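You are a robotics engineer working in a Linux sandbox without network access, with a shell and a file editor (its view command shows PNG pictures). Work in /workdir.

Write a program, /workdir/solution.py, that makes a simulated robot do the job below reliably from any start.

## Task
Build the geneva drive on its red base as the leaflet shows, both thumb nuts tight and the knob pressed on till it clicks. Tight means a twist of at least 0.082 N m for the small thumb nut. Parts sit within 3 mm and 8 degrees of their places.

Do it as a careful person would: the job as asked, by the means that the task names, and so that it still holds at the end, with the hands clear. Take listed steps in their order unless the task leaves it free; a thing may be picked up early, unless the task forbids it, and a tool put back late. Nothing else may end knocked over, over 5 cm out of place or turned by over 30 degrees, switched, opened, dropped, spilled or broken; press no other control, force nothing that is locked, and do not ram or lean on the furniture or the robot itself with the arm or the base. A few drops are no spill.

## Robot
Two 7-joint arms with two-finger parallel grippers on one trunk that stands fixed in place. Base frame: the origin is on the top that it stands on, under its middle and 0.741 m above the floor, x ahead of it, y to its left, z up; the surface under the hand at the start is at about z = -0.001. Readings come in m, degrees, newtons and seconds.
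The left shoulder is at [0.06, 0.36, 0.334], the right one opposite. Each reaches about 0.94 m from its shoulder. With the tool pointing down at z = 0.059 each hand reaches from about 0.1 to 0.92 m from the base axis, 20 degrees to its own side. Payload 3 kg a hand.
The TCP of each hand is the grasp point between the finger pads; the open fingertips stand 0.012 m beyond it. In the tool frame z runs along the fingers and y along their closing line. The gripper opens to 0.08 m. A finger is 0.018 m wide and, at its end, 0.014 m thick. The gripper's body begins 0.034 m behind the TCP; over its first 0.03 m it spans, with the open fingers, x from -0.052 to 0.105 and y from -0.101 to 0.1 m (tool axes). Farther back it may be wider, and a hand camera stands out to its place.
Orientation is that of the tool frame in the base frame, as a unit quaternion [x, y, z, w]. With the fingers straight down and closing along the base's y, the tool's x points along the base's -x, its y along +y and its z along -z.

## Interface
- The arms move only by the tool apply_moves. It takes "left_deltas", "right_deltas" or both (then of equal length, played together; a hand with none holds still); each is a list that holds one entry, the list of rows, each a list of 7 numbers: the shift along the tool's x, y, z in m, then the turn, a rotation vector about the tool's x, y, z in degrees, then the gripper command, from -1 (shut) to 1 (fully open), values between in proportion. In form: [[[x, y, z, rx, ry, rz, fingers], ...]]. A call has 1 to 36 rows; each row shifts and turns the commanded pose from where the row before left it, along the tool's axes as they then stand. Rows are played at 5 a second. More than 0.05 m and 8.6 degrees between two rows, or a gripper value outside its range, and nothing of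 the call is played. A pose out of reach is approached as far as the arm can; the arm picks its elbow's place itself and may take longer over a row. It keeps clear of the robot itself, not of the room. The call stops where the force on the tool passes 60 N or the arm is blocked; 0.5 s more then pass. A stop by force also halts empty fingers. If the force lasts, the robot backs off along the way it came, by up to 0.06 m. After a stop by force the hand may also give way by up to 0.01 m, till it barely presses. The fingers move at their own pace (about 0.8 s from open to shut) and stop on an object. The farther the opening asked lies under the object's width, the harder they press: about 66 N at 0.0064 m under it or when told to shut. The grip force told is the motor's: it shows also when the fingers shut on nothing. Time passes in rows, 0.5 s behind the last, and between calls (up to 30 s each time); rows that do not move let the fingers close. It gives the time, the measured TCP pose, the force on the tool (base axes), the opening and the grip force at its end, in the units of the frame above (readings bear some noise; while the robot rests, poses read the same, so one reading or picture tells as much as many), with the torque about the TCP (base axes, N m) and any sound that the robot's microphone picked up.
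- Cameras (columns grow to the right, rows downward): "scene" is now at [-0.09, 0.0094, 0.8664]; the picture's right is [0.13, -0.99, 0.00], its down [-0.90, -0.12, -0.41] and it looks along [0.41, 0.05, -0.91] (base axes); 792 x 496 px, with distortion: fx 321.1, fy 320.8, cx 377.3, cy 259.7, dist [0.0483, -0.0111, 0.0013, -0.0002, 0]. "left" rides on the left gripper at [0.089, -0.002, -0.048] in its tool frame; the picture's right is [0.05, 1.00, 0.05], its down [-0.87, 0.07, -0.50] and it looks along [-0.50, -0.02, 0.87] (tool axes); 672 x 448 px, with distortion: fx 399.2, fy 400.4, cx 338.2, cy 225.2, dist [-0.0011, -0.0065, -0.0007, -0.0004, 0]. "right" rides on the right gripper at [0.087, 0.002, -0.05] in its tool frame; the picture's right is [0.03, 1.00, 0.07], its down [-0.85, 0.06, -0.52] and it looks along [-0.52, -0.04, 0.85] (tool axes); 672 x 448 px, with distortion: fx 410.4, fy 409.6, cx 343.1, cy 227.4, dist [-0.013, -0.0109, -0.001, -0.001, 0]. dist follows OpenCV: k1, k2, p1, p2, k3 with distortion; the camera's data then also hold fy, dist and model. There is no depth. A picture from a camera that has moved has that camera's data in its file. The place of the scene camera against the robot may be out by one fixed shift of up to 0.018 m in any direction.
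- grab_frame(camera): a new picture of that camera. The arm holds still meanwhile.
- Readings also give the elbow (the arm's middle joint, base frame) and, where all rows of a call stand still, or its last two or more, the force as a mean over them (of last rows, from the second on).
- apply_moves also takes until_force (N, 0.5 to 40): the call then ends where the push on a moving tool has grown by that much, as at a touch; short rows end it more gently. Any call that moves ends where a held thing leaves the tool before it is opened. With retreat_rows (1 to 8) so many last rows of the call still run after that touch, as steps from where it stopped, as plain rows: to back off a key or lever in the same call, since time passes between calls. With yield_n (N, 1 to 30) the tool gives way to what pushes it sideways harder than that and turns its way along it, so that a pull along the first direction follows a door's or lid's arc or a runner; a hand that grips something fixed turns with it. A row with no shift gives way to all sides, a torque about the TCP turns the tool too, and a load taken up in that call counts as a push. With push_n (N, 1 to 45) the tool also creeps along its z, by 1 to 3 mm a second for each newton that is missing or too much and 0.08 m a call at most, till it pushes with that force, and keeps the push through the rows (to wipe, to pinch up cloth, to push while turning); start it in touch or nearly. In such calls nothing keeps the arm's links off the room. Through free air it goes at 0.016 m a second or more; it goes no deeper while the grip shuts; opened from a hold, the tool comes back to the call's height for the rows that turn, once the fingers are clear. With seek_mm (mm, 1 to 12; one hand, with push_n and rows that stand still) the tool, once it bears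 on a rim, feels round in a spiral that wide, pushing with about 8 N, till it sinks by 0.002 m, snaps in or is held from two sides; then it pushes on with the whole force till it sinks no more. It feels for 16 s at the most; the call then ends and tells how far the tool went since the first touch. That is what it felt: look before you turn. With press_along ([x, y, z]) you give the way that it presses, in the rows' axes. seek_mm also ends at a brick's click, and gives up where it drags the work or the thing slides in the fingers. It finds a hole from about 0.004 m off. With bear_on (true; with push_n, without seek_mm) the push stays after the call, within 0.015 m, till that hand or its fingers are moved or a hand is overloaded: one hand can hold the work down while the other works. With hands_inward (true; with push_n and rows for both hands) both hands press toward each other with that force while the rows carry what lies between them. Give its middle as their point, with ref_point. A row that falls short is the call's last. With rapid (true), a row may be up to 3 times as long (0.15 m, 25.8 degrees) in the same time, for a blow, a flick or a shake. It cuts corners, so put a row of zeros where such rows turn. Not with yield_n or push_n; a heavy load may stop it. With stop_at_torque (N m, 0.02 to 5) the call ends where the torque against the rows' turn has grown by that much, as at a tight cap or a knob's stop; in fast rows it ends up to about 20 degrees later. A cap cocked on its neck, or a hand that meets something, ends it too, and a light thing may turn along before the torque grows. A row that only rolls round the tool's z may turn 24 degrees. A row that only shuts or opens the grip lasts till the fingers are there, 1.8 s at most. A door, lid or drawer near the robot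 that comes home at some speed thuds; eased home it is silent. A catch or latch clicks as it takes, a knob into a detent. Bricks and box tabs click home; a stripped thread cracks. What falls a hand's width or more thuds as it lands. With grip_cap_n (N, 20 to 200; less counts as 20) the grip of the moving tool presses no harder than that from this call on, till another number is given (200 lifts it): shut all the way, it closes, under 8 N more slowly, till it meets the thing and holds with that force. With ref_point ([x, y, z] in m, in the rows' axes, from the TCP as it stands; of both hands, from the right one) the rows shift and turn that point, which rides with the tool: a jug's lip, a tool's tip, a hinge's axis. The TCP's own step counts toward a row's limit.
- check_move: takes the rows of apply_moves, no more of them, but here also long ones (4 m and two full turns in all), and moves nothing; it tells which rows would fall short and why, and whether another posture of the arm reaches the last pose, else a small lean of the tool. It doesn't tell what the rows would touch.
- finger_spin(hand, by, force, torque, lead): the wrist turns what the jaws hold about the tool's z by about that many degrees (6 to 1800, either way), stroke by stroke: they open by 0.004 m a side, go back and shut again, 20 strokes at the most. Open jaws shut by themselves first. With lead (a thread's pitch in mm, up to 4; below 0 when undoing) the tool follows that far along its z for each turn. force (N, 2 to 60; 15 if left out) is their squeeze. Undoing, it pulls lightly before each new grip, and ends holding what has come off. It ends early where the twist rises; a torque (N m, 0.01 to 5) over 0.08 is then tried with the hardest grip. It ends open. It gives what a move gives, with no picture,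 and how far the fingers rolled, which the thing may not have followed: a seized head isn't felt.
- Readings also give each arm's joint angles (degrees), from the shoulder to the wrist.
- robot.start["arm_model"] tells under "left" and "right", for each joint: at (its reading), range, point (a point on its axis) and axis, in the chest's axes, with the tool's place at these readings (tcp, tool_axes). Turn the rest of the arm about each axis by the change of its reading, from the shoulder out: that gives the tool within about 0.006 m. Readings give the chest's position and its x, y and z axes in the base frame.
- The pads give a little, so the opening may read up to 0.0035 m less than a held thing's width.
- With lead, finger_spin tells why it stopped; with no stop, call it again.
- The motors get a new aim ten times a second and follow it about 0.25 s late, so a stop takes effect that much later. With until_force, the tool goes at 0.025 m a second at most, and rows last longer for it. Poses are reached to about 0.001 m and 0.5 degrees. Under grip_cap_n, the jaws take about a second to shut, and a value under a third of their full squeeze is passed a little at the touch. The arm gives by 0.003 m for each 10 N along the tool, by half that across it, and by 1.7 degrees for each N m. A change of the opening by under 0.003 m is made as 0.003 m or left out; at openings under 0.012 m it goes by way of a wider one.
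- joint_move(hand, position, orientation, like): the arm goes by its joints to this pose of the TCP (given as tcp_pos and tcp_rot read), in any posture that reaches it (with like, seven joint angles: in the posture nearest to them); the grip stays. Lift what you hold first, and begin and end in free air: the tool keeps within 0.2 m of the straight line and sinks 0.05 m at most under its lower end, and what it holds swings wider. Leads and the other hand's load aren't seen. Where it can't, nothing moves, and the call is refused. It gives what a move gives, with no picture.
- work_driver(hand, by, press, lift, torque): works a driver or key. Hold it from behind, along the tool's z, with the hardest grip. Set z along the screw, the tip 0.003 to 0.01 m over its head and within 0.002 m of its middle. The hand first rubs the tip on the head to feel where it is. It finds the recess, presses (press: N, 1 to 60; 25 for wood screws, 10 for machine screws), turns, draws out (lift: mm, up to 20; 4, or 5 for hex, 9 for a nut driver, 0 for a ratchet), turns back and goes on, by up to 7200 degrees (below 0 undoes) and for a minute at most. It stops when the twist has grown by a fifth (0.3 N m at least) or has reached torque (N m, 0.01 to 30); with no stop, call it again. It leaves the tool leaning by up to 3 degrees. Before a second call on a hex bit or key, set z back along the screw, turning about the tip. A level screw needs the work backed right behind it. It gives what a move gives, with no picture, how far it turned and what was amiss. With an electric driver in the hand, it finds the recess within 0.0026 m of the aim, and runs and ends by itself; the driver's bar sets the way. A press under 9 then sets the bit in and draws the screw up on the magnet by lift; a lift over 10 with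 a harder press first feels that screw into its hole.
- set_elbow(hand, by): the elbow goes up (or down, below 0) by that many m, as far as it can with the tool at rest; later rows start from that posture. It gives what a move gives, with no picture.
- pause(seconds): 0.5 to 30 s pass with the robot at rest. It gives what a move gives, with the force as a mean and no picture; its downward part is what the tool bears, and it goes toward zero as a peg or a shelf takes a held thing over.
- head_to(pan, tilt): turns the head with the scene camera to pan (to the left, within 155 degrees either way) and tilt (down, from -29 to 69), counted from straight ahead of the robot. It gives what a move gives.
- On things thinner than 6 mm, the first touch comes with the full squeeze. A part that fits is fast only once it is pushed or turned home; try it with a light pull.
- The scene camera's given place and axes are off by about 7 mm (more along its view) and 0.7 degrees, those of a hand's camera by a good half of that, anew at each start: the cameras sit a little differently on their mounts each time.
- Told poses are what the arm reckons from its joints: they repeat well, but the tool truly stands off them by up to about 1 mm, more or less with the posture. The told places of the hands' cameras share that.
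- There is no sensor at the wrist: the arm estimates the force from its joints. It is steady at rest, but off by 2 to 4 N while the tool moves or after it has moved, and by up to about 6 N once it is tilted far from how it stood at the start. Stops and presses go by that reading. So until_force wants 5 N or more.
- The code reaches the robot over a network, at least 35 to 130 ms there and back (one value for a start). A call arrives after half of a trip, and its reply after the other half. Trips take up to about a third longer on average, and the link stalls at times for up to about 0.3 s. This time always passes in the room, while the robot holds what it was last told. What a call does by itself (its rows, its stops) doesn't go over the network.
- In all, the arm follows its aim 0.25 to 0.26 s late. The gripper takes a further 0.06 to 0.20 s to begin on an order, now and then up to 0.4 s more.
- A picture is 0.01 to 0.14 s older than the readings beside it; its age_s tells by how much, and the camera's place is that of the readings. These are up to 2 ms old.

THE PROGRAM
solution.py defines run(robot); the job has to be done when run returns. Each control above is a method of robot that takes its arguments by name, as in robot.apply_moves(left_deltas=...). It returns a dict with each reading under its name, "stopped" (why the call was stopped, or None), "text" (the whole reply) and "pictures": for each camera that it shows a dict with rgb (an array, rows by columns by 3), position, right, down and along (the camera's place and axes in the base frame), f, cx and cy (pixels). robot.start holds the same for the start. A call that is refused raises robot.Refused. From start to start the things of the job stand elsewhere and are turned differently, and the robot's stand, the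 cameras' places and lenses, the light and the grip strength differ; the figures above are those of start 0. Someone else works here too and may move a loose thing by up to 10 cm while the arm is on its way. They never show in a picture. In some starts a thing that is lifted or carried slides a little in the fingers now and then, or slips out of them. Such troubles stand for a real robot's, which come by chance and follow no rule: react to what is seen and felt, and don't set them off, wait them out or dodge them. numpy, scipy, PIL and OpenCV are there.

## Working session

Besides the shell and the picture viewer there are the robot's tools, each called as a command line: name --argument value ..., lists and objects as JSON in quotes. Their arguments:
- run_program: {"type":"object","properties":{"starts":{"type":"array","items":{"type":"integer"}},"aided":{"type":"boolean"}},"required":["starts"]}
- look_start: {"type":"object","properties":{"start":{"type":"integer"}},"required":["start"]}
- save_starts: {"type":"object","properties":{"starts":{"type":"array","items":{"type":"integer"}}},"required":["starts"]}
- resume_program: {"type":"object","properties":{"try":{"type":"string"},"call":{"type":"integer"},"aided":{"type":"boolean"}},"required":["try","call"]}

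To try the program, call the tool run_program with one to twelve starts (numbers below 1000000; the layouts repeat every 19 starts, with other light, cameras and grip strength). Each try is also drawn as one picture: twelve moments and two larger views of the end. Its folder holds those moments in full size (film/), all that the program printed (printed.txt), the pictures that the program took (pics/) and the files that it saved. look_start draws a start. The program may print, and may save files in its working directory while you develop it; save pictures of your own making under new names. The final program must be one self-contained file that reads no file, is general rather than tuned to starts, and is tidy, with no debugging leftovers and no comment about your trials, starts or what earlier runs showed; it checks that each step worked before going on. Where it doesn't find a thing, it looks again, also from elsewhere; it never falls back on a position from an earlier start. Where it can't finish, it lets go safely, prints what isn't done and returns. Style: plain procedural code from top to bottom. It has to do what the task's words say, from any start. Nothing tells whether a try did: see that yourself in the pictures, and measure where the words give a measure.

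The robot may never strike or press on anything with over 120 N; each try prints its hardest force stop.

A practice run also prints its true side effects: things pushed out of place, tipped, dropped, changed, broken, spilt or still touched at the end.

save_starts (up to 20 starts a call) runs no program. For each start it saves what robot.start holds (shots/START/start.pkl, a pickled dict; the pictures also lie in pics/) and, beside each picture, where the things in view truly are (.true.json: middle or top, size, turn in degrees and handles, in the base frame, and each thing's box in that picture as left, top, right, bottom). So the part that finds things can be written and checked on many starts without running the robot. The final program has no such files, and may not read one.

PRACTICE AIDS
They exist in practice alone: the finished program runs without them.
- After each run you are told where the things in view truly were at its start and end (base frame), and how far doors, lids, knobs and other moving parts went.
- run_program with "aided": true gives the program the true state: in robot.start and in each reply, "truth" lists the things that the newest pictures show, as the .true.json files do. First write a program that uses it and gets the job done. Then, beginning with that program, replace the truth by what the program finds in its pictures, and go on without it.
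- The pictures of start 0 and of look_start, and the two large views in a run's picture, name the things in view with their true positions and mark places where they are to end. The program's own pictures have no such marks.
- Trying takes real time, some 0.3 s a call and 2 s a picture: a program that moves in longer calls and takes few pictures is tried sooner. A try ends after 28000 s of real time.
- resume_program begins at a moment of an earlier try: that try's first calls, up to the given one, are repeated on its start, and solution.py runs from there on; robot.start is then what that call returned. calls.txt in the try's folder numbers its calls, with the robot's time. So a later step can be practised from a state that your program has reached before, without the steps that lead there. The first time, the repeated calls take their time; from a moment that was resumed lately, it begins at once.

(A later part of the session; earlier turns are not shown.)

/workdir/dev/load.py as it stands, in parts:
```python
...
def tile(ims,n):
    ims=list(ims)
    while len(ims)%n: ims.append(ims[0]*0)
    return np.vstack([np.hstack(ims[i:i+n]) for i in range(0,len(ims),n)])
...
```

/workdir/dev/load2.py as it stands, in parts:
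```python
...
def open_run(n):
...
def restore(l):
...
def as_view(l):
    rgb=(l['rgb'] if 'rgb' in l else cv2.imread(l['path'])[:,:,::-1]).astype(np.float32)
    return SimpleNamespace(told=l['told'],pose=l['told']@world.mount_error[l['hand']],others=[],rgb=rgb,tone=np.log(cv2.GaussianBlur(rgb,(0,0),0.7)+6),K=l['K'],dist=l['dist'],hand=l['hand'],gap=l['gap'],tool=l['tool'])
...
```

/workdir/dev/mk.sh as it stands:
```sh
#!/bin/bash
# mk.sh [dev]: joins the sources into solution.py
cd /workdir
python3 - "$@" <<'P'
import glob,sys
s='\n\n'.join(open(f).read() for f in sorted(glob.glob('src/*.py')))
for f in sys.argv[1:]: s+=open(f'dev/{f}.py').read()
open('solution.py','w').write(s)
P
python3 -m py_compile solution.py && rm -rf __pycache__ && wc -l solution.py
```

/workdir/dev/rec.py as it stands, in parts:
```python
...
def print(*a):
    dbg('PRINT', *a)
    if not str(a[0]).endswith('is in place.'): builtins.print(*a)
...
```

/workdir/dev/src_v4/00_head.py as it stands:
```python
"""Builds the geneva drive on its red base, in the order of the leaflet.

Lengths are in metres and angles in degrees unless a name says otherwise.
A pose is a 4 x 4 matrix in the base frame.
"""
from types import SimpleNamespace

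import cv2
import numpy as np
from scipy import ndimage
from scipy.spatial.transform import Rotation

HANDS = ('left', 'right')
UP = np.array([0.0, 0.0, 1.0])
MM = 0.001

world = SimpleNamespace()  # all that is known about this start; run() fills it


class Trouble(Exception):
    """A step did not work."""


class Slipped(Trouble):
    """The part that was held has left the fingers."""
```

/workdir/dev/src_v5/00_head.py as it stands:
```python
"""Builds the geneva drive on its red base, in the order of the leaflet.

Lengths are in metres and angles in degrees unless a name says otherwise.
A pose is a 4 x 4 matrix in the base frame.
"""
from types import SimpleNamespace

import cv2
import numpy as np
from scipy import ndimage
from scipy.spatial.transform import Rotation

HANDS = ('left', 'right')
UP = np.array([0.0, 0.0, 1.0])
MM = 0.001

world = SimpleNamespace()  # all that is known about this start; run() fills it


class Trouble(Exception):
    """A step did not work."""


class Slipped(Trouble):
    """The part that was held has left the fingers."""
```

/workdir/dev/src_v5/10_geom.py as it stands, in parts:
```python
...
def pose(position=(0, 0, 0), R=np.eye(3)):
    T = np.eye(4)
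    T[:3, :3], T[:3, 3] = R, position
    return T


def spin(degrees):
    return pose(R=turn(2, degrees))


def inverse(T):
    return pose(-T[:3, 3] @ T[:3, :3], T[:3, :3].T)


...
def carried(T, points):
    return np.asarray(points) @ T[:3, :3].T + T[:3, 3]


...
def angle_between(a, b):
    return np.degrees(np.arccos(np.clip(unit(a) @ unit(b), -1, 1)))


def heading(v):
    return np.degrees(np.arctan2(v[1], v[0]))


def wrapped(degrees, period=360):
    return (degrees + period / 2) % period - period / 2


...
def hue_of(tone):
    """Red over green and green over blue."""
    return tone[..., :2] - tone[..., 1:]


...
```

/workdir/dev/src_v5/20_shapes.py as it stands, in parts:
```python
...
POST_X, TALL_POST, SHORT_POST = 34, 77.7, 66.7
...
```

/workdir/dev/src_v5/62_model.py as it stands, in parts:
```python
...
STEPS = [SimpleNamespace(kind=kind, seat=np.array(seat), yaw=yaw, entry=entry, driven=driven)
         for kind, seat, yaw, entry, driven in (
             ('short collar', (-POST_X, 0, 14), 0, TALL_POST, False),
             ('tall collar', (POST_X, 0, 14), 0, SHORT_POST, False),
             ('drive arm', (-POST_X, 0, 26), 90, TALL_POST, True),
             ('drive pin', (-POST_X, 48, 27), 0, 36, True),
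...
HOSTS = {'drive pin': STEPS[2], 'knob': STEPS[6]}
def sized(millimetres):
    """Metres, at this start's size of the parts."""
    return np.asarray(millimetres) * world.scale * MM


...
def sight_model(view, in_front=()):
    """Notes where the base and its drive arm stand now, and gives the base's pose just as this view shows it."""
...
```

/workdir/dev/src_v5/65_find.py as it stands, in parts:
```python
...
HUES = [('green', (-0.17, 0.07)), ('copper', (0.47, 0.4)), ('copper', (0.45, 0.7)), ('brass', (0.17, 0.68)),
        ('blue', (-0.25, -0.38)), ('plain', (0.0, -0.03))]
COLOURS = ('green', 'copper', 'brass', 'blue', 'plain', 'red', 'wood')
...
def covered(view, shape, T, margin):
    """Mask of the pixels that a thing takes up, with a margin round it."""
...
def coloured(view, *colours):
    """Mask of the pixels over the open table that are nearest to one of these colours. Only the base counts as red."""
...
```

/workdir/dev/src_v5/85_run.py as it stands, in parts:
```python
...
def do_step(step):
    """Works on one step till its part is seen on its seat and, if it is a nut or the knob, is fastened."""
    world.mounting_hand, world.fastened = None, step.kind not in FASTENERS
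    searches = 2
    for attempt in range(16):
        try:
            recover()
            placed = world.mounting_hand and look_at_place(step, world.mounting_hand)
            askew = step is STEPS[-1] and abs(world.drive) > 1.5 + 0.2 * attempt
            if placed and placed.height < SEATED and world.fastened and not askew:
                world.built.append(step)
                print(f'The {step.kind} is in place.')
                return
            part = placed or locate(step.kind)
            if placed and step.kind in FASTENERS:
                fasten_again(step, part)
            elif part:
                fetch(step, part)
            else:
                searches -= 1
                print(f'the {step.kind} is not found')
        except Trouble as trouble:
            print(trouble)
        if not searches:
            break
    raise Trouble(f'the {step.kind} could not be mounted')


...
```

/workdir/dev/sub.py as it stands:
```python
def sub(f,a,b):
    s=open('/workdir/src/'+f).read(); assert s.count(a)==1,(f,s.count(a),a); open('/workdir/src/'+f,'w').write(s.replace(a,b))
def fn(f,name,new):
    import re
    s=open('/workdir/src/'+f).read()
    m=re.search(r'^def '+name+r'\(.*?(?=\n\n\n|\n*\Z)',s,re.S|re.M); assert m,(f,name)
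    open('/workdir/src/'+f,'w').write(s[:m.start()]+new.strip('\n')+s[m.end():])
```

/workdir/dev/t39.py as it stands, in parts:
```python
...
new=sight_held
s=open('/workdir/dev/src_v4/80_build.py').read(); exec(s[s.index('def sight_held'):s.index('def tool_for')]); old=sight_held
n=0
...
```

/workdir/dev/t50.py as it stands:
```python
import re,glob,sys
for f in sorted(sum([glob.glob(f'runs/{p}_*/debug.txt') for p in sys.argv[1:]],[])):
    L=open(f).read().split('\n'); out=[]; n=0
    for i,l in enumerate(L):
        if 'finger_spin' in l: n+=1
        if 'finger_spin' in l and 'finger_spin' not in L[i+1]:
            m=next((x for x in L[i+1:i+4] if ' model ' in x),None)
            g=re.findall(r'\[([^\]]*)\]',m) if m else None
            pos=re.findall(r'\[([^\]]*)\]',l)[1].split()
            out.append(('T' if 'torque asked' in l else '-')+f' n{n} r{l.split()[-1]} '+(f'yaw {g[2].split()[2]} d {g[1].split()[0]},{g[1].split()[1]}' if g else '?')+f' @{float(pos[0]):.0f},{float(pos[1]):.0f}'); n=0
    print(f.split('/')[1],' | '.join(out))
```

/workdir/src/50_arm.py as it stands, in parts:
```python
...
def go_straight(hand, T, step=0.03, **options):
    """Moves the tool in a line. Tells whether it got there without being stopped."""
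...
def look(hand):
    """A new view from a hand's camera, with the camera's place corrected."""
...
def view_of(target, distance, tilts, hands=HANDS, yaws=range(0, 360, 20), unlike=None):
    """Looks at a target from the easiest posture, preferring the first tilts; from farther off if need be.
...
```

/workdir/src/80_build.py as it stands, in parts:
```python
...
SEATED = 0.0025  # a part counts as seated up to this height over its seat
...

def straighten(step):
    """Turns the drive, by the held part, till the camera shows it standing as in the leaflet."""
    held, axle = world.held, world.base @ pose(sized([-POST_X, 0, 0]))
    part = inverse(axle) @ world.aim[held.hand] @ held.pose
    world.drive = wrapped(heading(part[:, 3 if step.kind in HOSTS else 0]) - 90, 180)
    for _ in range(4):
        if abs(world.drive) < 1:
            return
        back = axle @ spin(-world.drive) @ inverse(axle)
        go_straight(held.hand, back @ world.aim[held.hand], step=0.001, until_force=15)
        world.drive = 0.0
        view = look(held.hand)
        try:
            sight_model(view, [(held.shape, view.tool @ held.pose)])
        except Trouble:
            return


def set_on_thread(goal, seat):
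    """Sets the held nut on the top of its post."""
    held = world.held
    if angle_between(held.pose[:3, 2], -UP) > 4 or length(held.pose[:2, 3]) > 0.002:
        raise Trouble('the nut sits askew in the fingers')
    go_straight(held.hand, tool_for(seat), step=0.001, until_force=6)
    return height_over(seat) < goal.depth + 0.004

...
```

View /workdir/dev/a.png

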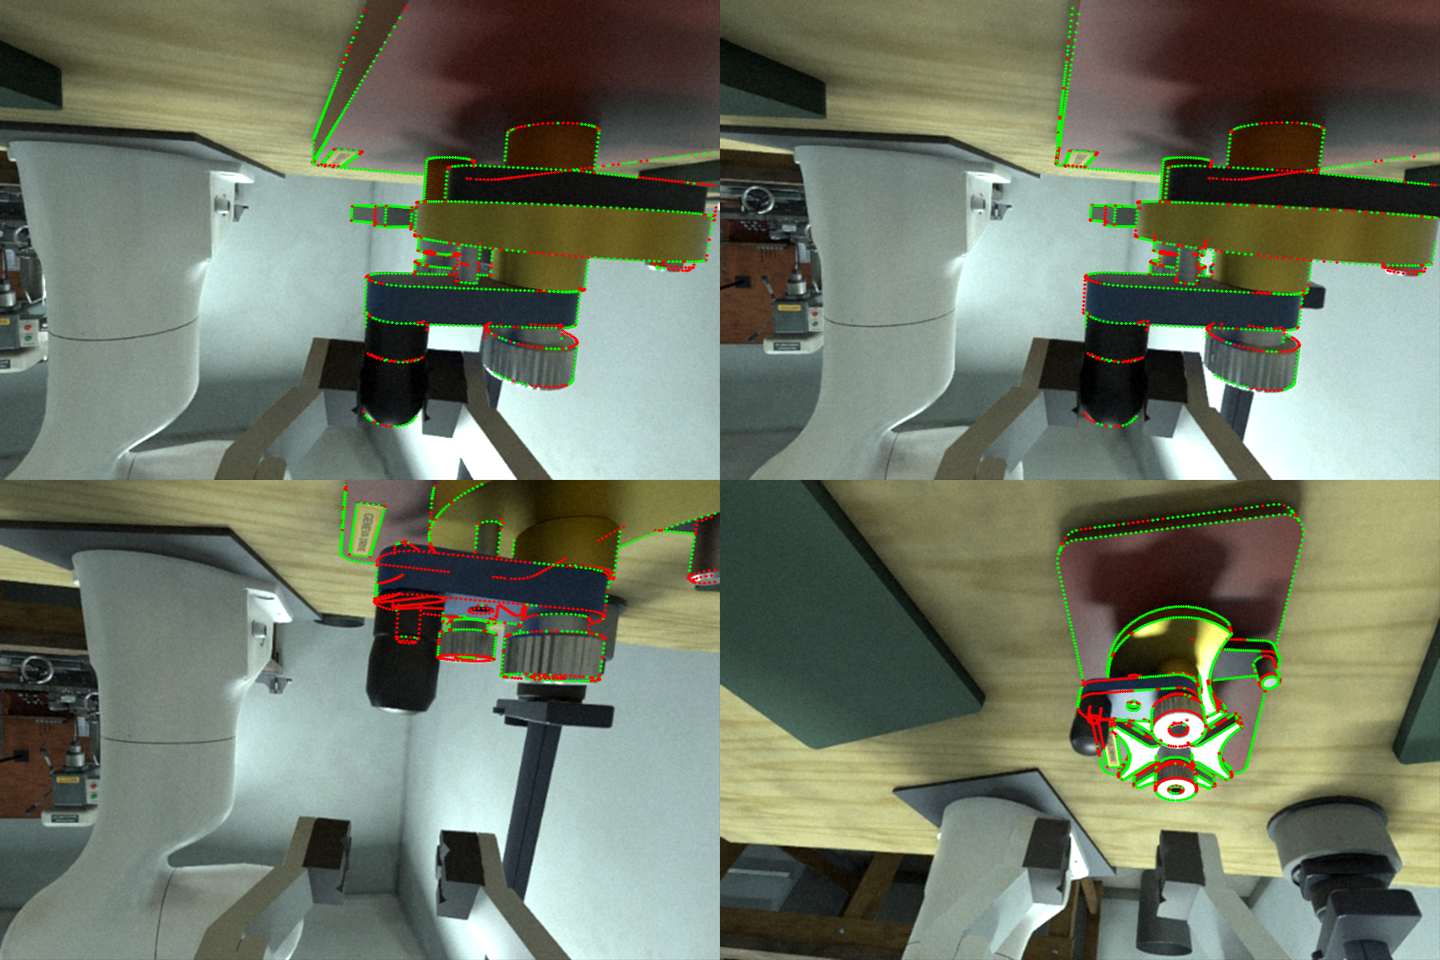

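```bash
cd /workdir && python3 - <<'E'
exec(open('dev/sub.py').read())
fn('80_build.py','straighten','''
def straighten(step):
    """Turns the drive, by the held part, to where the leaflet shows it. A camera that looks down checks it."""
    held, axle = world.held, world.base @ pose(sized([-POST_X, 0, 0]))
    part = inverse(axle) @ world.aim[held.hand] @ held.pose
    world.drive = wrapped(heading(part[:, 3 if step.kind in HOSTS else 0]) - 90, 180)
    for _ in range(4):
        if abs(world.drive) < 1:
            return
        back = axle @ spin(-world.drive) @ inverse(axle)
        go_straight(held.hand, back @ world.aim[held.hand], step=0.001, until_force=15)
        world.drive = 0.0
        view = look(held.hand)
        if angle_between(view.pose[:3, 2], -UP) < 36:
            with suppress(Trouble):
                sight_model(view, [(held.shape, view.tool @ held.pose)])


def drive_turn():
    """How far the drive stands turned from its place, as seen from above."""
    view = view_of(carried(world.base, sized([-POST_X, 0, 40])), 0.2, (30, 15))
    if view:
        sight_model(view)
    return abs(world.drive)
''')
sub('00_head.py','from types import','from contextlib import suppress\nfrom types import')
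sub('85_run.py','''            askew = step is STEPS[-1] and abs(world.drive) > 1.5 + 0.2 * attempt
            if placed and placed.height < SEATED and world.fastened and not askew:
''','''            fixed = placed and placed.height < SEATED and world.fastened
            if fixed and (step is not STEPS[-1] or drive_turn() < 1.2 + 0.2 * attempt):
''')
E
grep -n "fasten_again" -A10 src/80_build.py | head -14
```

```text
240:def fasten_again(step, part):
241-    """Grips a nut or the knob where it sits on its post and fastens it."""
242-    plan = plan_step(part, step, obstacles(), regrips=0)
243-    if plan is None:
244-        raise Trouble(f'no hand gets to the {step.kind} on its post')
245-    pick, placing = plan
246-    pick.tool, pick.posture = pose(part.pose[:3, 3], placing.goal.pose[:3, :3]) @ inverse(pick.pose), placing.posture
247-    take(part, pick)
248-    finish(step)
249-
250-
```

```bash
cd /workdir && dev/mk.sh rec
```

```text
2108 solution.py
```

run_program --starts '[210,211,212,213,214,215,216,217,218,219,220,221]'

```text
start 210: the program ran to its end; ended at 1064 s after 488 calls; force stops 0; side effects: none; picture: runs/035_start210/film.png
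truly, at the start (base frame, m): model base middle [0.358, 0.011, 0.032], turned -93.0 degrees; short collar middle [0.252, 0.249, 0.01], turned -133.0 degrees; tall collar middle [0.174, 0.226, 0.016], turned -81.0 degrees; drive arm middle [0.385, 0.181, 0.025], turned -153.0 degrees; drive pin middle [0.208, 0.175, 0.009], turned -2.0 degrees; lock cam middle [0.202, 0.339, 0.015], turned -160.0 degrees; star wheel middle [0.288, -0.213, 0.014], turned 98.0 degrees; blue crank middle [0.419, -0.226, 0.014], turned 171.0 degrees; small thumb nut middle [0.422, -0.275, 0.013], turned -167.0 degrees; small thumb nut middle [0.411, -0.179, 0.013], turned 35.0 degrees; crank knob middle [0.501, -0.303, 0.013], turned -154.0 degrees; star board middle [0.385, -0.281, -0.003], turned -66.0 degrees; geneva drive leaflet middle [0.597, 0.045, 0.123], turned -74.0 degrees
truly, at the end (base frame, m): model base middle [0.357, 0.011, 0.032], turned -93.0 degrees; drive arm middle [0.373, 0.046, 0.04], turned -4.0 degrees; drive pin middle [0.41, 0.044, 0.034], turned -18.0 degrees; lock cam middle [0.353, 0.047, 0.041], turned -3.0 degrees; star wheel middle [0.355, -0.026, 0.041], turned 87.0 degrees; blue crank middle [0.338, 0.048, 0.063], turned -2.0 degrees; small thumb nut middle [0.359, 0.047, 0.073], turned 22.0 degrees; small thumb nut middle [0.355, -0.026, 0.061], turned 84.0 degrees; crank knob middle [0.313, 0.048, 0.078], turned 80.0 degrees
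the lock cam slipped out of the fingers
the fingers do not get round the lock cam
The geneva drive is built.

start 211: the program ran to its end; ended at 1000 s after 420 calls; force stops 0; side effects: none; picture: runs/035_start211/film.png
truly, at the start (base frame, m): model base middle [0.351, 0.02, 0.03], turned -71.0 degrees; short collar middle [0.335, 0.258, 0.009], turned -49.0 degrees; tall collar middle [0.464, 0.377, 0.014], turned 96.0 degrees; drive arm middle [0.434, 0.225, 0.023], turned -62.0 degrees; drive pin middle [0.354, 0.205, 0.003], turned -174.0 degrees; lock cam middle [0.549, 0.356, 0.014], turned -102.0 degrees; star wheel middle [0.2, -0.243, 0.013], turned -109.0 degrees; blue crank middle [0.351, -0.225, 0.013], turned 92.0 degrees; small thumb nut middle [0.292, -0.266, 0.011], turned 152.0 degrees; small thumb nut middle [0.232, -0.142, 0.011], turned 29.0 degrees; crank knob middle [0.366, -0.328, 0.012], turned 0.0 degrees; geneva drive leaflet middle [0.562, -0.094, 0.123], turned -103.0 degrees; cam board middle [0.415, 0.306, -0.003], turned -111.0 degrees; star board middle [0.28, -0.248, -0.003], turned -107.0 degrees
truly, at the end (base frame, m): model base middle [0.349, 0.02, 0.03], turned -71.0 degrees; tall collar middle [0.361, -0.012, 0.016], turned 46.0 degrees; drive arm middle [0.35, 0.057, 0.037], turned 19.0 degrees; drive pin middle [0.384, 0.068, 0.031], turned 166.0 degrees; lock cam middle [0.332, 0.051, 0.038], turned 19.0 degrees; star wheel middle [0.36, -0.012, 0.038], turned -71.0 degrees; blue crank middle [0.319, 0.046, 0.059], turned 19.0 degrees; small thumb nut middle [0.338, 0.053, 0.069], turned 89.0 degrees; small thumb nut middle [0.361, -0.012, 0.057], turned 158.0 degrees; crank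 knob middle [0.297, 0.039, 0.074], turned 21.0 degrees
The geneva drive is built.

start 212: the program ran to its end; ended at 1066 s after 492 calls; force stops 0; side effects: none; picture: runs/035_start212/film.png
truly, at the start (base frame, m): model base middle [0.33, -0.011, 0.035], turned -173.0 degrees; short collar middle [0.38, 0.4, 0.014], turned 34.0 degrees; tall collar middle [0.338, 0.406, 0.019], turned -1.0 degrees; drive arm middle [0.249, 0.321, 0.028], turned -175.0 degrees; lock cam middle [0.248, 0.2, 0.018], turned -157.0 degrees; star wheel middle [0.267, -0.133, 0.017], turned -173.0 degrees; blue crank middle [0.257, -0.297, 0.018], turned 89.0 degrees; small thumb nut middle [0.444, -0.297, 0.007], turned -159.0 degrees; small thumb nut middle [0.365, -0.249, 0.017], turned -103.0 degrees; crank knob middle [0.271, -0.203, 0.017], turned 149.0 degrees; geneva drive leaflet middle [0.595, -0.014, 0.129], turned -88.0 degrees; star board middle [0.327, -0.241, 0.002], turned -93.0 degrees; cam board middle [0.326, 0.317, 0.002], turned -82.0 degrees
truly, at the end (base frame, m): model base middle [0.329, -0.01, 0.035], turned -173.0 degrees; drive arm middle [0.364, -0.019, 0.042], turned -82.0 degrees; drive pin middle [0.369, -0.053, 0.036], turned 138.0 degrees; lock cam middle [0.362, -0.001, 0.043], turned -81.0 degrees; star wheel middle [0.296, -0.015, 0.043], turned -172.0 degrees; blue crank middle [0.36, 0.013, 0.063], turned -82.0 degrees; small thumb nut middle [0.296, -0.015, 0.061], turned -122.0 degrees; small thumb nut middle [0.363, -0.006, 0.072], turned 25.0 degrees; crank knob middle [0.357, 0.036, 0.077], turned 29.0 degrees
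the tall collar slipped out of the fingers
joint_move was refused: it found no way there; nothing moved
The geneva drive is built.

start 213: the program ran to its end; ended at 798 s after 519 calls; force stops 0; side effects: none; picture: runs/035_start213/film.png
truly, at the start (base frame, m): model base middle [0.286, 0.069, 0.03], turned -134.0 degrees; short collar middle [0.181, 0.298, 0.011], turned 12.0 degrees; tall collar middle [0.175, 0.231, 0.004], turned -102.0 degrees; drive arm middle [0.32, 0.245, 0.024], turned 129.0 degrees; drive pin middle [0.264, 0.192, 0.005], turned 91.0 degrees; lock cam middle [0.252, 0.413, 0.014], turned 50.0 degrees; star wheel middle [0.296, -0.166, 0.014], turned 125.0 degrees; blue crank middle [0.482, -0.169, 0.014], turned 91.0 degrees; small thumb nut middle [0.289, -0.264, 0.004], turned -153.0 degrees; small thumb nut middle [0.442, -0.257, 0.013], turned 170.0 degrees; crank knob middle [0.39, -0.261, 0.014], turned 21.0 degrees; geneva drive leaflet middle [0.534, 0.204, 0.126], turned -76.0 degrees; star board middle [0.4, -0.223, -0.001], turned -79.0 degrees; cam board middle [0.284, 0.314, -0.001], turned -77.0 degrees
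truly, at the end (base frame, m): model base middle [0.288, 0.07, 0.03], turned -133.0 degrees; short collar middle [0.31, 0.094, 0.012], turned 98.0 degrees; tall collar middle [0.266, 0.046, 0.018], turned -122.0 degrees; drive arm middle [0.32, 0.085, 0.037], turned -42.0 degrees; drive pin middle [0.345, 0.062, 0.03], turned 45.0 degrees; lock cam middle [0.252, 0.413, 0.014], turned 50.0 degrees; star wheel middle [0.296, -0.166, 0.014], turned 125.0 degrees; blue crank middle [0.482, -0.169, 0.014], turned 91.0 degrees; small thumb nut middle [0.289, -0.264, 0.004], turned -153.0 degrees; small thumb nut middle [0.442, -0.257, 0.013], turned 170.0 degrees; crank knob middle [0.39, -0.261, 0.014], turned 21.0 degrees
the lock cam is not found
the lock cam is not found
Stopped: the lock cam could not be mounted. Not mounted: lock cam, star wheel, crank, nut, nut, knob

start 214: the program ran to its end; ended at 1024 s after 456 calls; force stops 0; side effects: none; picture: runs/035_start214/film.png
truly, at the start (base frame, m): model base middle [0.247, -0.02, 0.041], turned 30.0 degrees; short collar middle [0.212, 0.187, 0.018], turned -39.0 degrees; tall collar middle [0.397, -0.192, 0.024], turned -142.0 degrees; drive arm middle [0.373, -0.298, 0.033], turned 59.0 degrees; drive pin middle [0.415, -0.417, 0.025], turned -137.0 degrees; lock cam middle [0.504, -0.304, 0.024], turned -13.0 degrees; star wheel middle [0.085, 0.179, 0.022], turned 61.0 degrees; blue crank middle [0.208, 0.269, 0.022], turned -145.0 degrees; small thumb nut middle [0.155, 0.116, 0.021], turned -63.0 degrees; small thumb nut middle [0.362, -0.232, 0.021], turned -44.0 degrees; crank knob middle [0.389, -0.434, 0.022], turned 46.0 degrees; geneva drive leaflet middle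 [0.477, 0.165, 0.131], turned -59.0 degrees; cam board middle [0.437, -0.29, 0.005], turned -59.0 degrees
truly, at the end (base frame, m): model base middle [0.246, -0.021, 0.041], turned 30.0 degrees; tall collar middle [0.278, -0.002, 0.026], turned -148.0 degrees; drive arm middle [0.208, -0.026, 0.048], turned 119.0 degrees; drive pin middle [0.189, 0.006, 0.042], turned 134.0 degrees; lock cam middle [0.218, -0.044, 0.049], turned 120.0 degrees; star wheel middle [0.278, -0.002, 0.049], turned 120.0 degrees; blue crank middle [0.225, -0.058, 0.071], turned 118.0 degrees; small thumb nut middle [0.278, -0.002, 0.07], turned 176.0 degrees; small thumb nut middle [0.215, -0.039, 0.082], turned -138.0 degrees; crank knob middle [0.237, -0.079, 0.087], turned -47.0 degrees
the drive arm slipped out of the fingers
the crank slipped out of the fingers
The geneva drive is built.

start 215: the program ran to its end; ended at 1064 s after 449 calls; force stops 0; side effects: none; picture: runs/035_start215/film.png
truly, at the start (base frame, m): model base middle [0.339, 0.085, 0.036], turned 8.0 degrees; short collar middle [0.328, -0.261, 0.014], turned 45.0 degrees; tall collar middle [0.29, 0.329, 0.02], turned 158.0 degrees; drive arm middle [0.421, 0.282, 0.029], turned 130.0 degrees; drive pin middle [0.303, 0.173, 0.009], turned -76.0 degrees; lock cam middle [0.327, 0.39, 0.019], turned 130.0 degrees; star wheel middle [0.425, -0.331, 0.018], turned 32.0 degrees; blue crank middle [0.39, -0.197, 0.018], turned -33.0 degrees; small thumb nut middle [0.411, 0.207, 0.017], turned 30.0 degrees; small thumb nut middle [0.206, -0.371, 0.017], turned -29.0 degrees; crank knob middle [0.416, -0.236, 0.018], turned 96.0 degrees; cam board middle [0.318, 0.295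, 0.002], turned -90.0 degrees; geneva drive leaflet middle [0.577, 0.047, 0.129], turned -87.0 degrees; star board middle [0.32, -0.285, 0.002], turned -96.0 degrees
truly, at the end (base frame, m): model base middle [0.338, 0.086, 0.036], turned 8.0 degrees; tall collar middle [0.372, 0.091, 0.022], turned 104.0 degrees; drive arm middle [0.301, 0.094, 0.043], turned 97.0 degrees; drive pin middle [0.297, 0.129, 0.037], turned -96.0 degrees; lock cam middle [0.304, 0.075, 0.044], turned 98.0 degrees; star wheel middle [0.372, 0.091, 0.044], turned 98.0 degrees; blue crank middle [0.305, 0.06, 0.065], turned 97.0 degrees; small thumb nut middle [0.372, 0.091, 0.063], turned 108.0 degrees; small thumb nut middle [0.303, 0.081, 0.075], turned 77.0 degrees; crank knob middle [0.308, 0.037, 0.08], turned -28.0 degrees
The geneva drive is built.

start 216: the program ran to its end; ended at 1144 s after 507 calls; force stops 0; side effects: none; picture: runs/035_start216/film.png
truly, at the start (base frame, m): model base middle [0.313, 0.089, 0.036], turned 81.0 degrees; short collar middle [0.293, 0.448, 0.009], turned 1.0 degrees; tall collar middle [0.225, 0.319, 0.009], turned 150.0 degrees; drive arm middle [0.286, 0.259, 0.029], turned -136.0 degrees; drive pin middle [0.452, 0.23, 0.01], turned 146.0 degrees; lock cam middle [0.454, 0.382, 0.02], turned 27.0 degrees; star wheel middle [0.231, -0.203, 0.019], turned -62.0 degrees; blue crank middle [0.415, -0.156, 0.019], turned 111.0 degrees; small thumb nut middle [0.431, -0.289, 0.018], turned 109.0 degrees; small thumb nut middle [0.313, -0.26, 0.018], turned -106.0 degrees; crank knob middle [0.225, -0.293, 0.007], turned -120.0 degrees; geneva drive leaflet middle [0.59, 0.013, 0.13], turned -85.0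 degrees; star board middle [0.345, -0.239, 0.004], turned -67.0 degrees; cam board middle [0.353, 0.339, 0.004], turned -89.0 degrees
truly, at the end (base frame, m): model base middle [0.313, 0.088, 0.036], turned 81.0 degrees; drive arm middle [0.295, 0.057, 0.043], turned 171.0 degrees; drive pin middle [0.261, 0.062, 0.038], turned 128.0 degrees; lock cam middle [0.313, 0.054, 0.044], turned 172.0 degrees; star wheel middle [0.319, 0.121, 0.044], turned -9.0 degrees; blue crank middle [0.328, 0.052, 0.064], turned 171.0 degrees; small thumb nut middle [0.319, 0.121, 0.063], turned 12.0 degrees; small thumb nut middle [0.308, 0.055, 0.074], turned -112.0 degrees; crank knob middle [0.35, 0.049, 0.079], turned 90.0 degrees
joint_move was refused: it found no way there; nothing moved
the lock cam slipped out of the fingers
the star wheel slipped out of the fingers
The geneva drive is built.

start 217: the program ran to its end; ended at 1174 s after 591 calls; force stops 0; side effects: none; picture: runs/035_start217/film.png
truly, at the start (base frame, m): model base middle [0.281, -0.081, 0.033], turned 24.0 degrees; short collar middle [0.252, 0.209, 0.014], turned 48.0 degrees; tall collar middle [0.222, 0.316, 0.008], turned 22.0 degrees; drive arm middle [0.328, 0.113, 0.015], turned -179.0 degrees; drive pin middle [0.366, 0.335, 0.008], turned -16.0 degrees; lock cam middle [0.38, 0.204, 0.018], turned 37.0 degrees; star wheel middle [0.27, -0.236, 0.017], turned -131.0 degrees; blue crank middle [0.4, -0.279, 0.017], turned 141.0 degrees; small thumb nut middle [0.345, -0.408, 0.016], turned -137.0 degrees; small thumb nut middle [0.404, -0.403, 0.016], turned 13.0 degrees; crank knob middle [0.356, -0.213, 0.005], turned -169.0 degrees; star board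 middle [0.369, -0.321, 0.002], turned -89.0 degrees; geneva drive leaflet middle [0.607, -0.071, 0.129], turned -84.0 degrees; cam board middle [0.304, 0.22, 0.002], turned -84.0 degrees
truly, at the end (base frame, m): model base middle [0.275, -0.08, 0.033], turned 24.0 degrees; tall collar middle [0.304, -0.067, 0.021], turned 54.0 degrees; drive arm middle [0.242, -0.082, 0.04], turned 112.0 degrees; drive pin middle [0.23, -0.052, 0.034], turned -80.0 degrees; lock cam middle [0.249, -0.098, 0.04], turned 112.0 degrees; star wheel middle [0.304, -0.067, 0.04], turned -156.0 degrees; blue crank middle [0.254, -0.11, 0.06], turned 114.0 degrees; small thumb nut middle [0.304, -0.067, 0.058], turned -53.0 degrees; small thumb nut middle [0.246, -0.093, 0.069], turned -143.0 degrees; crank knob middle [0.262, -0.13, 0.073], turned -65.0 degrees
the knob is no longer where it was
the knob is no longer where it was
the knob is no longer where it was
the knob is no longer where it was
the knob is no longer where it was
the knob is no longer where it was
The geneva drive is built.

start 218: the program ran to its end; ended at 964 s after 406 calls; force stops 0; side effects: none; picture: runs/035_start218/film.png
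truly, at the start (base frame, m): model base middle [0.288, -0.01, 0.04], turned -180.0 degrees; short collar middle [0.388, 0.308, 0.017], turned 62.0 degrees; tall collar middle [0.227, 0.301, 0.023], turned 145.0 degrees; drive arm middle [0.317, 0.16, 0.032], turned 112.0 degrees; drive pin middle [0.262, 0.138, 0.024], turned 121.0 degrees; lock cam middle [0.393, 0.232, 0.023], turned -94.0 degrees; star wheel middle [0.288, -0.285, 0.022], turned 80.0 degrees; blue crank middle [0.357, -0.356, 0.022], turned 82.0 degrees; small thumb nut middle [0.466, -0.21, 0.02], turned 173.0 degrees; small thumb nut middle [0.385, -0.224, 0.02], turned 171.0 degrees; crank knob middle [0.525, -0.24, 0.008], turned -148.0 degrees; geneva drive leaflet middle [0.606, 0.04, 0.131], turned -82.0 degrees; star board middle [0.378, -0.318, 0.005], turned -79.0 degrees; cam board middle [0.31, 0.236, 0.005], turned -83.0 degrees
truly, at the end (base frame, m): model base middle [0.286, -0.007, 0.04], turned 180.0 degrees; tall collar middle [0.25, -0.007, 0.025], turned -172.0 degrees; drive arm middle [0.322, -0.022, 0.047], turned -90.0 degrees; drive pin middle [0.322, -0.059, 0.041], turned 104.0 degrees; lock cam middle [0.322, -0.002, 0.048], turned -91.0 degrees; star wheel middle [0.25, -0.007, 0.048], turned 89.0 degrees; blue crank middle [0.322, 0.014, 0.071], turned -90.0 degrees; small thumb nut middle [0.25, -0.007, 0.069], turned 121.0 degrees; small thumb nut middle [0.322, -0.007, 0.081], turned 140.0 degrees; crank knob middle [0.322, 0.038, 0.086], turned 159.0 degrees
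The geneva drive is built.

start 219: the program ran to its end; ended at 1014 s after 442 calls; force stops 0; side effects: none; picture: runs/035_start219/film.png
truly, at the start (base frame, m): model base middle [0.245, -0.003, 0.033], turned 173.0 degrees; short collar middle [0.374, 0.224, 0.013], turned -85.0 degrees; tall collar middle [0.209, 0.229, 0.019], turned -80.0 degrees; drive arm middle [0.234, 0.415, 0.022], turned -58.0 degrees; drive pin middle [0.272, 0.166, 0.008], turned -156.0 degrees; lock cam middle [0.318, 0.294, 0.018], turned 66.0 degrees; star wheel middle [0.223, -0.17, 0.017], turned -20.0 degrees; blue crank middle [0.191, -0.285, 0.012], turned -107.0 degrees; small thumb nut middle [0.388, -0.155, 0.016], turned 58.0 degrees; small thumb nut middle [0.332, -0.295, 0.016], turned 72.0 degrees; crank knob middle [0.252, -0.276, 0.016], turned -163.0 degrees; geneva drive leaflet middle [0.563, 0.009, 0.128], turned -89.0 degrees; cam board middle [0.312, 0.296, 0.002], turned -90.0 degrees; star board middle [0.309, -0.245, 0.002], turned -88.0 degrees
truly, at the end (base frame, m): model base middle [0.24, -0.008, 0.033], turned 150.0 degrees; tall collar middle [0.212, 0.008, 0.02], turned 40.0 degrees; drive arm middle [0.262, -0.036, 0.04], turned -120.0 degrees; drive pin middle [0.245, -0.065, 0.035], turned 171.0 degrees; lock cam middle [0.271, -0.02, 0.041], turned -120.0 degrees; star wheel middle [0.212, 0.008, 0.041], turned -120.0 degrees; blue crank middle [0.278, -0.008, 0.061], turned -119.0 degrees; small thumb nut middle [0.212, 0.008, 0.06], turned 59.0 degrees; small thumb nut middle [0.268, -0.025, 0.07], turned 38.0 degrees; crank knob middle [0.289, 0.011, 0.075], turned 84.0 degrees
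the model is not where it was
The geneva drive is built.

start 220: the program ran to its end; ended at 950 s after 452 calls; force stops 0; side effects: none; picture: runs/035_start220/film.png
truly, at the start (base frame, m): model base middle [0.24, 0.114, 0.035], turned 169.0 degrees; short collar middle [0.441, 0.394, 0.014], turned 154.0 degrees; tall collar middle [0.295, -0.188, 0.019], turned 107.0 degrees; drive arm middle [0.433, 0.449, 0.028], turned 169.0 degrees; drive pin middle [0.243, 0.346, 0.008], turned 153.0 degrees; lock cam middle [0.328, -0.114, 0.019], turned -153.0 degrees; star wheel middle [0.305, 0.434, 0.018], turned -158.0 degrees; blue crank middle [0.4, 0.317, 0.018], turned 159.0 degrees; small thumb nut middle [0.151, -0.242, 0.016], turned 55.0 degrees; small thumb nut middle [0.224, -0.051, 0.016], turned 125.0 degrees; crank knob middle [0.261, -0.075, 0.017], turned 69.0 degrees; geneva drive leaflet middle [0.545, 0.036, 0.128], turned -110.0 degrees; star board middle [0.362, 0.366, 0.001], turned -89.0 degrees
truly, at the end (base frame, m): model base middle [0.24, 0.115, 0.035], turned 169.0 degrees; drive arm middle [0.271, 0.095, 0.042], turned -101.0 degrees; drive pin middle [0.264, 0.059, 0.037], turned 82.0 degrees; lock cam middle [0.275, 0.113, 0.043], turned -102.0 degrees; star wheel middle [0.206, 0.121, 0.044], turned 169.0 degrees; blue crank middle [0.278, 0.128, 0.065], turned -102.0 degrees; small thumb nut middle [0.274, 0.108, 0.075], turned 103.0 degrees; small thumb nut middle [0.205, 0.122, 0.063], turned 68.0 degrees; crank knob middle [0.283, 0.151, 0.08], turned 89.0 degrees
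the knob is no longer where it was
The geneva drive is built.

start 221: the program ran to its end; ended at 1056 s after 437 calls; force stops 0; side effects: none; picture: runs/035_start221/film.png
truly, at the start (base frame, m): model base middle [0.344, -0.047, 0.032], turned 19.0 degrees; short collar middle [0.467, -0.361, 0.01], turned 151.0 degrees; tall collar middle [0.447, 0.143, 0.015], turned 56.0 degrees; drive arm middle [0.212, 0.198, 0.025], turned -87.0 degrees; drive pin middle [0.426, 0.281, 0.017], turned 86.0 degrees; lock cam middle [0.331, 0.184, 0.015], turned -91.0 degrees; star wheel middle [0.311, -0.306, 0.014], turned -46.0 degrees; blue crank middle [0.373, -0.38, 0.014], turned -26.0 degrees; small thumb nut middle [0.405, -0.425, 0.012], turned -168.0 degrees; small thumb nut middle [0.27, 0.201, 0.012], turned 54.0 degrees; crank knob middle [0.325, -0.403, 0.013], turned -87.0 degrees; star board middle [0.391, -0.328, -0.003], turned -94.0 degrees; geneva drive leaflet middle [0.607, 0.016, 0.123], turned -81.0 degrees
truly, at the end (base frame, m): model base middle [0.344, -0.047, 0.032], turned 19.0 degrees; drive arm middle [0.305, -0.045, 0.04], turned 108.0 degrees; drive pin middle [0.294, -0.01, 0.034], turned 49.0 degrees; lock cam middle [0.312, -0.064, 0.041], turned 108.0 degrees; star wheel middle [0.378, -0.035, 0.041], turned 19.0 degrees; blue crank middle [0.317, -0.079, 0.063], turned 109.0 degrees; small thumb nut middle [0.31, -0.059, 0.073], turned -17.0 degrees; small thumb nut middle [0.379, -0.035, 0.061], turned 167.0 degrees; crank knob middle [0.325, -0.102, 0.078], turned 79.0 degrees
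the lock cam is no longer where it was
The geneva drive is built.
```

```bash
cd /workdir && head -3 runs/035_start213/debug.txt | cut -c1-600; grep -n "lock cam" runs/035_start213/debug.txt | cut -c1-200 | head; python3 dev/t50.py 035 | grep "217\|219"; python3 - <<'E'
exec(open('/workdir/dev/load2.py').read())
d,L=open_run('035_start213')
for i,l in enumerate(L[:20]): print(i,l['tag'],l['hand'],end='; ')
pal=np.array([[0,200,0],[0,100,255],[0,255,255],[255,0,0],[200,200,200],[0,0,255],[80,130,160],[0,0,0]],np.uint8)
ims=[]
for i in (14,15,16,17):
    v=restore(L[i]); coloured(v,'brass'); ims+=[cv2.resize(cv2.imread(L[i]['path']),None,fx=.6,fy=.6), cv2.resize(pal[v.colours],None,fx=.6,fy=.6)]
cv2.imwrite('dev/a.png',tile(ims,4))
print(world.wood,world.grey,world.red)
E
```

```text
[32 t46 v9] base [285.78  69.41  -6.53] -133.5 scale 0.9557 {'left': array([-0.01, -0.  ], dtype=float32), 'right': array([ 0.05, -0.01], dtype=float32)}
[40 t55 v13] survey [ 0.41 -0.23 -0.01] [('crank', [482.0, -168.0, 15.0], 660), ('star wheel', [297.0, -166.0, 14.0], 1201), ('knob', [390.0, -261.0, 13.0], 113), ('nut', [288.0, -267.0, -1.0], 52), ('nut', [443.0, -257.0, 13.0], 355)]
[53 t76 v17] survey [ 0.28  0.31 -0.01] [('short collar', [254.0, 419.0, 17.0], 11), ('tall collar', [278.0, 413.0, 12.0], 15), ('tall collar', [175.0, 231.0, 4.0], 276), ('short collar', [181.0, 298.0, 10.0], 262), ('drive arm', [320.0, 246.0, 24.0], 557), ('drive pin', [264.0, 192.0, 5.0], 76)]
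63:[334 t520 v97] PRINT the lock cam is not found
79:[514 t791 v156] PRINT the lock cam is not found
80:[514 t791 v156] PRINT Stopped: the lock cam could not be mounted. Not mounted: lock cam, star wheel, crank, nut, nut, knob
035_start217 T n14 r117.0 yaw -2.15 d -5.17,2.14 @245,-93 | T n14 r118.0 yaw 0.4 d -0.03,0.91 @304,-71
0 measure_base/find_base/view_of left; 1 measure_base/base_views/view_of left; 2 measure_base/base_views/view_of left; 3 measure_base/base_views/view_of left; 4 measure_base/base_views/view_of left; 5 measure_base/find_base/view_of right; 6 measure_base/base_views/view_of right; 7 measure_base/base_views/view_of right; 8 measure_base/base_views/view_of right; 9 measure_base/base_views/view_of right; 10 get_bearings/survey/view_of right; 11 get_bearings/survey/view_of right; 12 get_bearings/survey/view_of right; 13 get_bearings/survey/view_of right; 14 get_bearings/survey/view_of right; 15 get_bearings/survey/view_of right; 16 get_bearings/survey/view_of right; 17 get_bearings/survey/view_of right; 18 locate/close_look/view_of right; 19 locate/close_look/view_of right; [0.207 0.143] {'left': array([-0.011, -0.002], dtype=float32), 'right': array([ 0.052, -0.008], dtype=float32)} {'left': array([0.579, 0.04 ], dtype=float32), 'right': array([0.553, 0.071], dtype=float32)}Traceback (most recent call last):
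  File "/workdir/dev/t50.py", line 10, in <module>
    out.append(('T' if 'torque asked' in l else '-')+f' n{n} r{l.split()[-1]} '+(f'yaw {g[2].split()[2]} d {g[1].split()[0]},{g[1].split()[1]}' if g else '?')+f' @{float(pos[0]):.0f},{float(pos[1]):.0f}'); n=0
                                                                                        ~^^^
IndexError: list index out of range
```

View /workdir/dev/a.png

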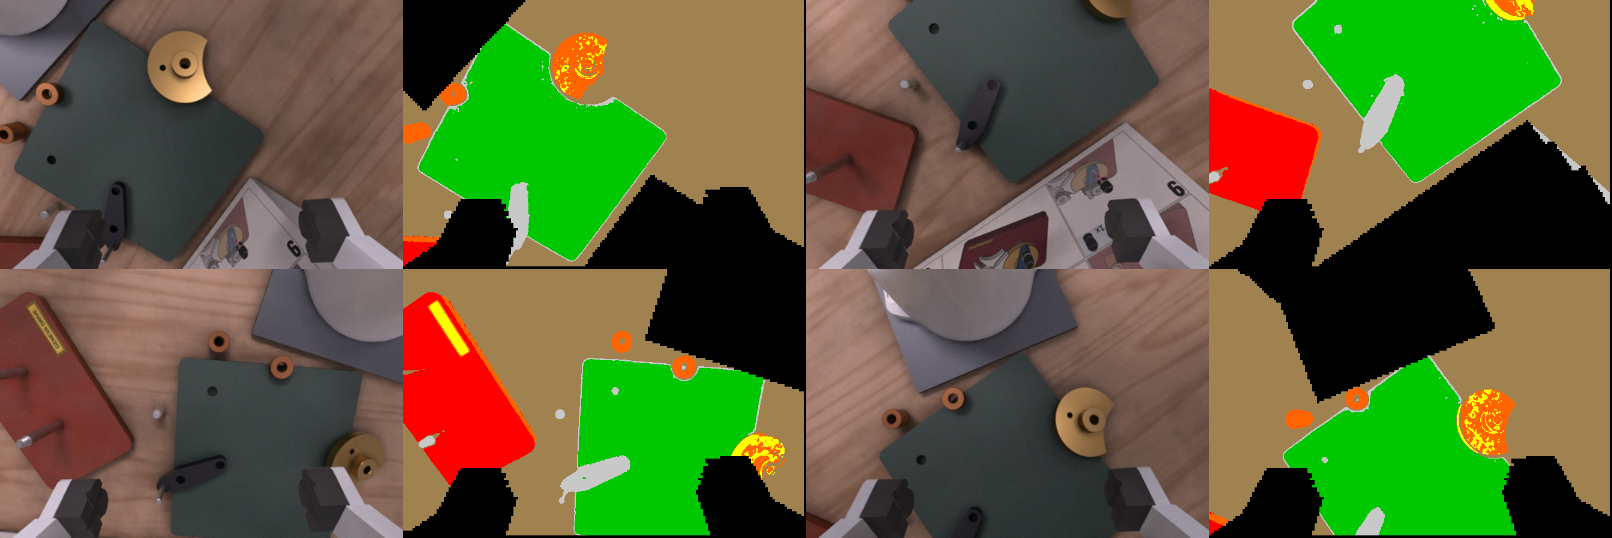

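```bash
cd /workdir && cat > dev/t53.py <<'E'
exec(open('/workdir/dev/load2.py').read())
from multiprocessing import Pool
def one(run):
    try: d,L=open_run(run)
    except Exception as e: return run,None
    idx=[i for i,l in enumerate(L) if l['tag'].startswith('get_bearings/survey')]
    if not idx or idx[-1]+1>=len(L): return run,None
    restore(L[idx[-1]+1]); loose=L[idx[-1]+1]['world']['loose']; boards=world.boards; out={}
    if run=='035_start213': loose=[('lock cam',pose([.254,.416,.005]),999)]+loose
    for i in idx:
        v=as_view(L[i])
        balance = np.exp(-np.cumsum(np.r_[0, -world.grey[v.hand]]))
        hue = hue_of(np.log(cv2.GaussianBlur(v.rgb, (0, 0), 1.2) * np.float32(balance / balance[1]) + 6))
        ok=coloured(v,*COLOURS)
        for k,T,w in loose:
            if w<80: continue
            m=ndimage.binary_erosion(covered(v,world.shapes[k],T,0),iterations=4)&ok
            if m.sum()>20: out.setdefault(k,[]).append(np.median(hue[m],0))
        for k in ('green','wood'):
            m=coloured(v,k)
            if m.sum()>2000: out.setdefault(k,[]).append(np.median(hue[m],0))
    return run,out
runs=[f.split('/')[1] for f in sorted(glob.glob('runs/0[23]*/log.pkl'))]
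with Pool(8) as p: R=[r for r in p.map(one,runs) if r[1]]
im=np.full((900,900,3),255,np.uint8)
px=lambda h:(int(350+h[0]*500),int(550-h[1]*500))
col={'lock cam':(0,180,200),'short collar':(0,80,255),'tall collar':(0,0,200),'crank':(255,0,0),'green':(0,160,0),'wood':(60,100,130),'drive arm':(0,0,0),'knob':(150,0,150)}
for run,o in R:
    for k,H in o.items():
        for h in H: cv2.circle(im,px(h),5 if '213' in run else 2,col.get(k,(150,150,150)),-1)
for n,h in HUES: cv2.drawMarker(im,px(h),(255,0,255),cv2.MARKER_CROSS,20,2)
cv2.imwrite('dev/a.png',im); print(len(R))
E
python3 dev/t53.py; nproc
```

```text
64
2
```

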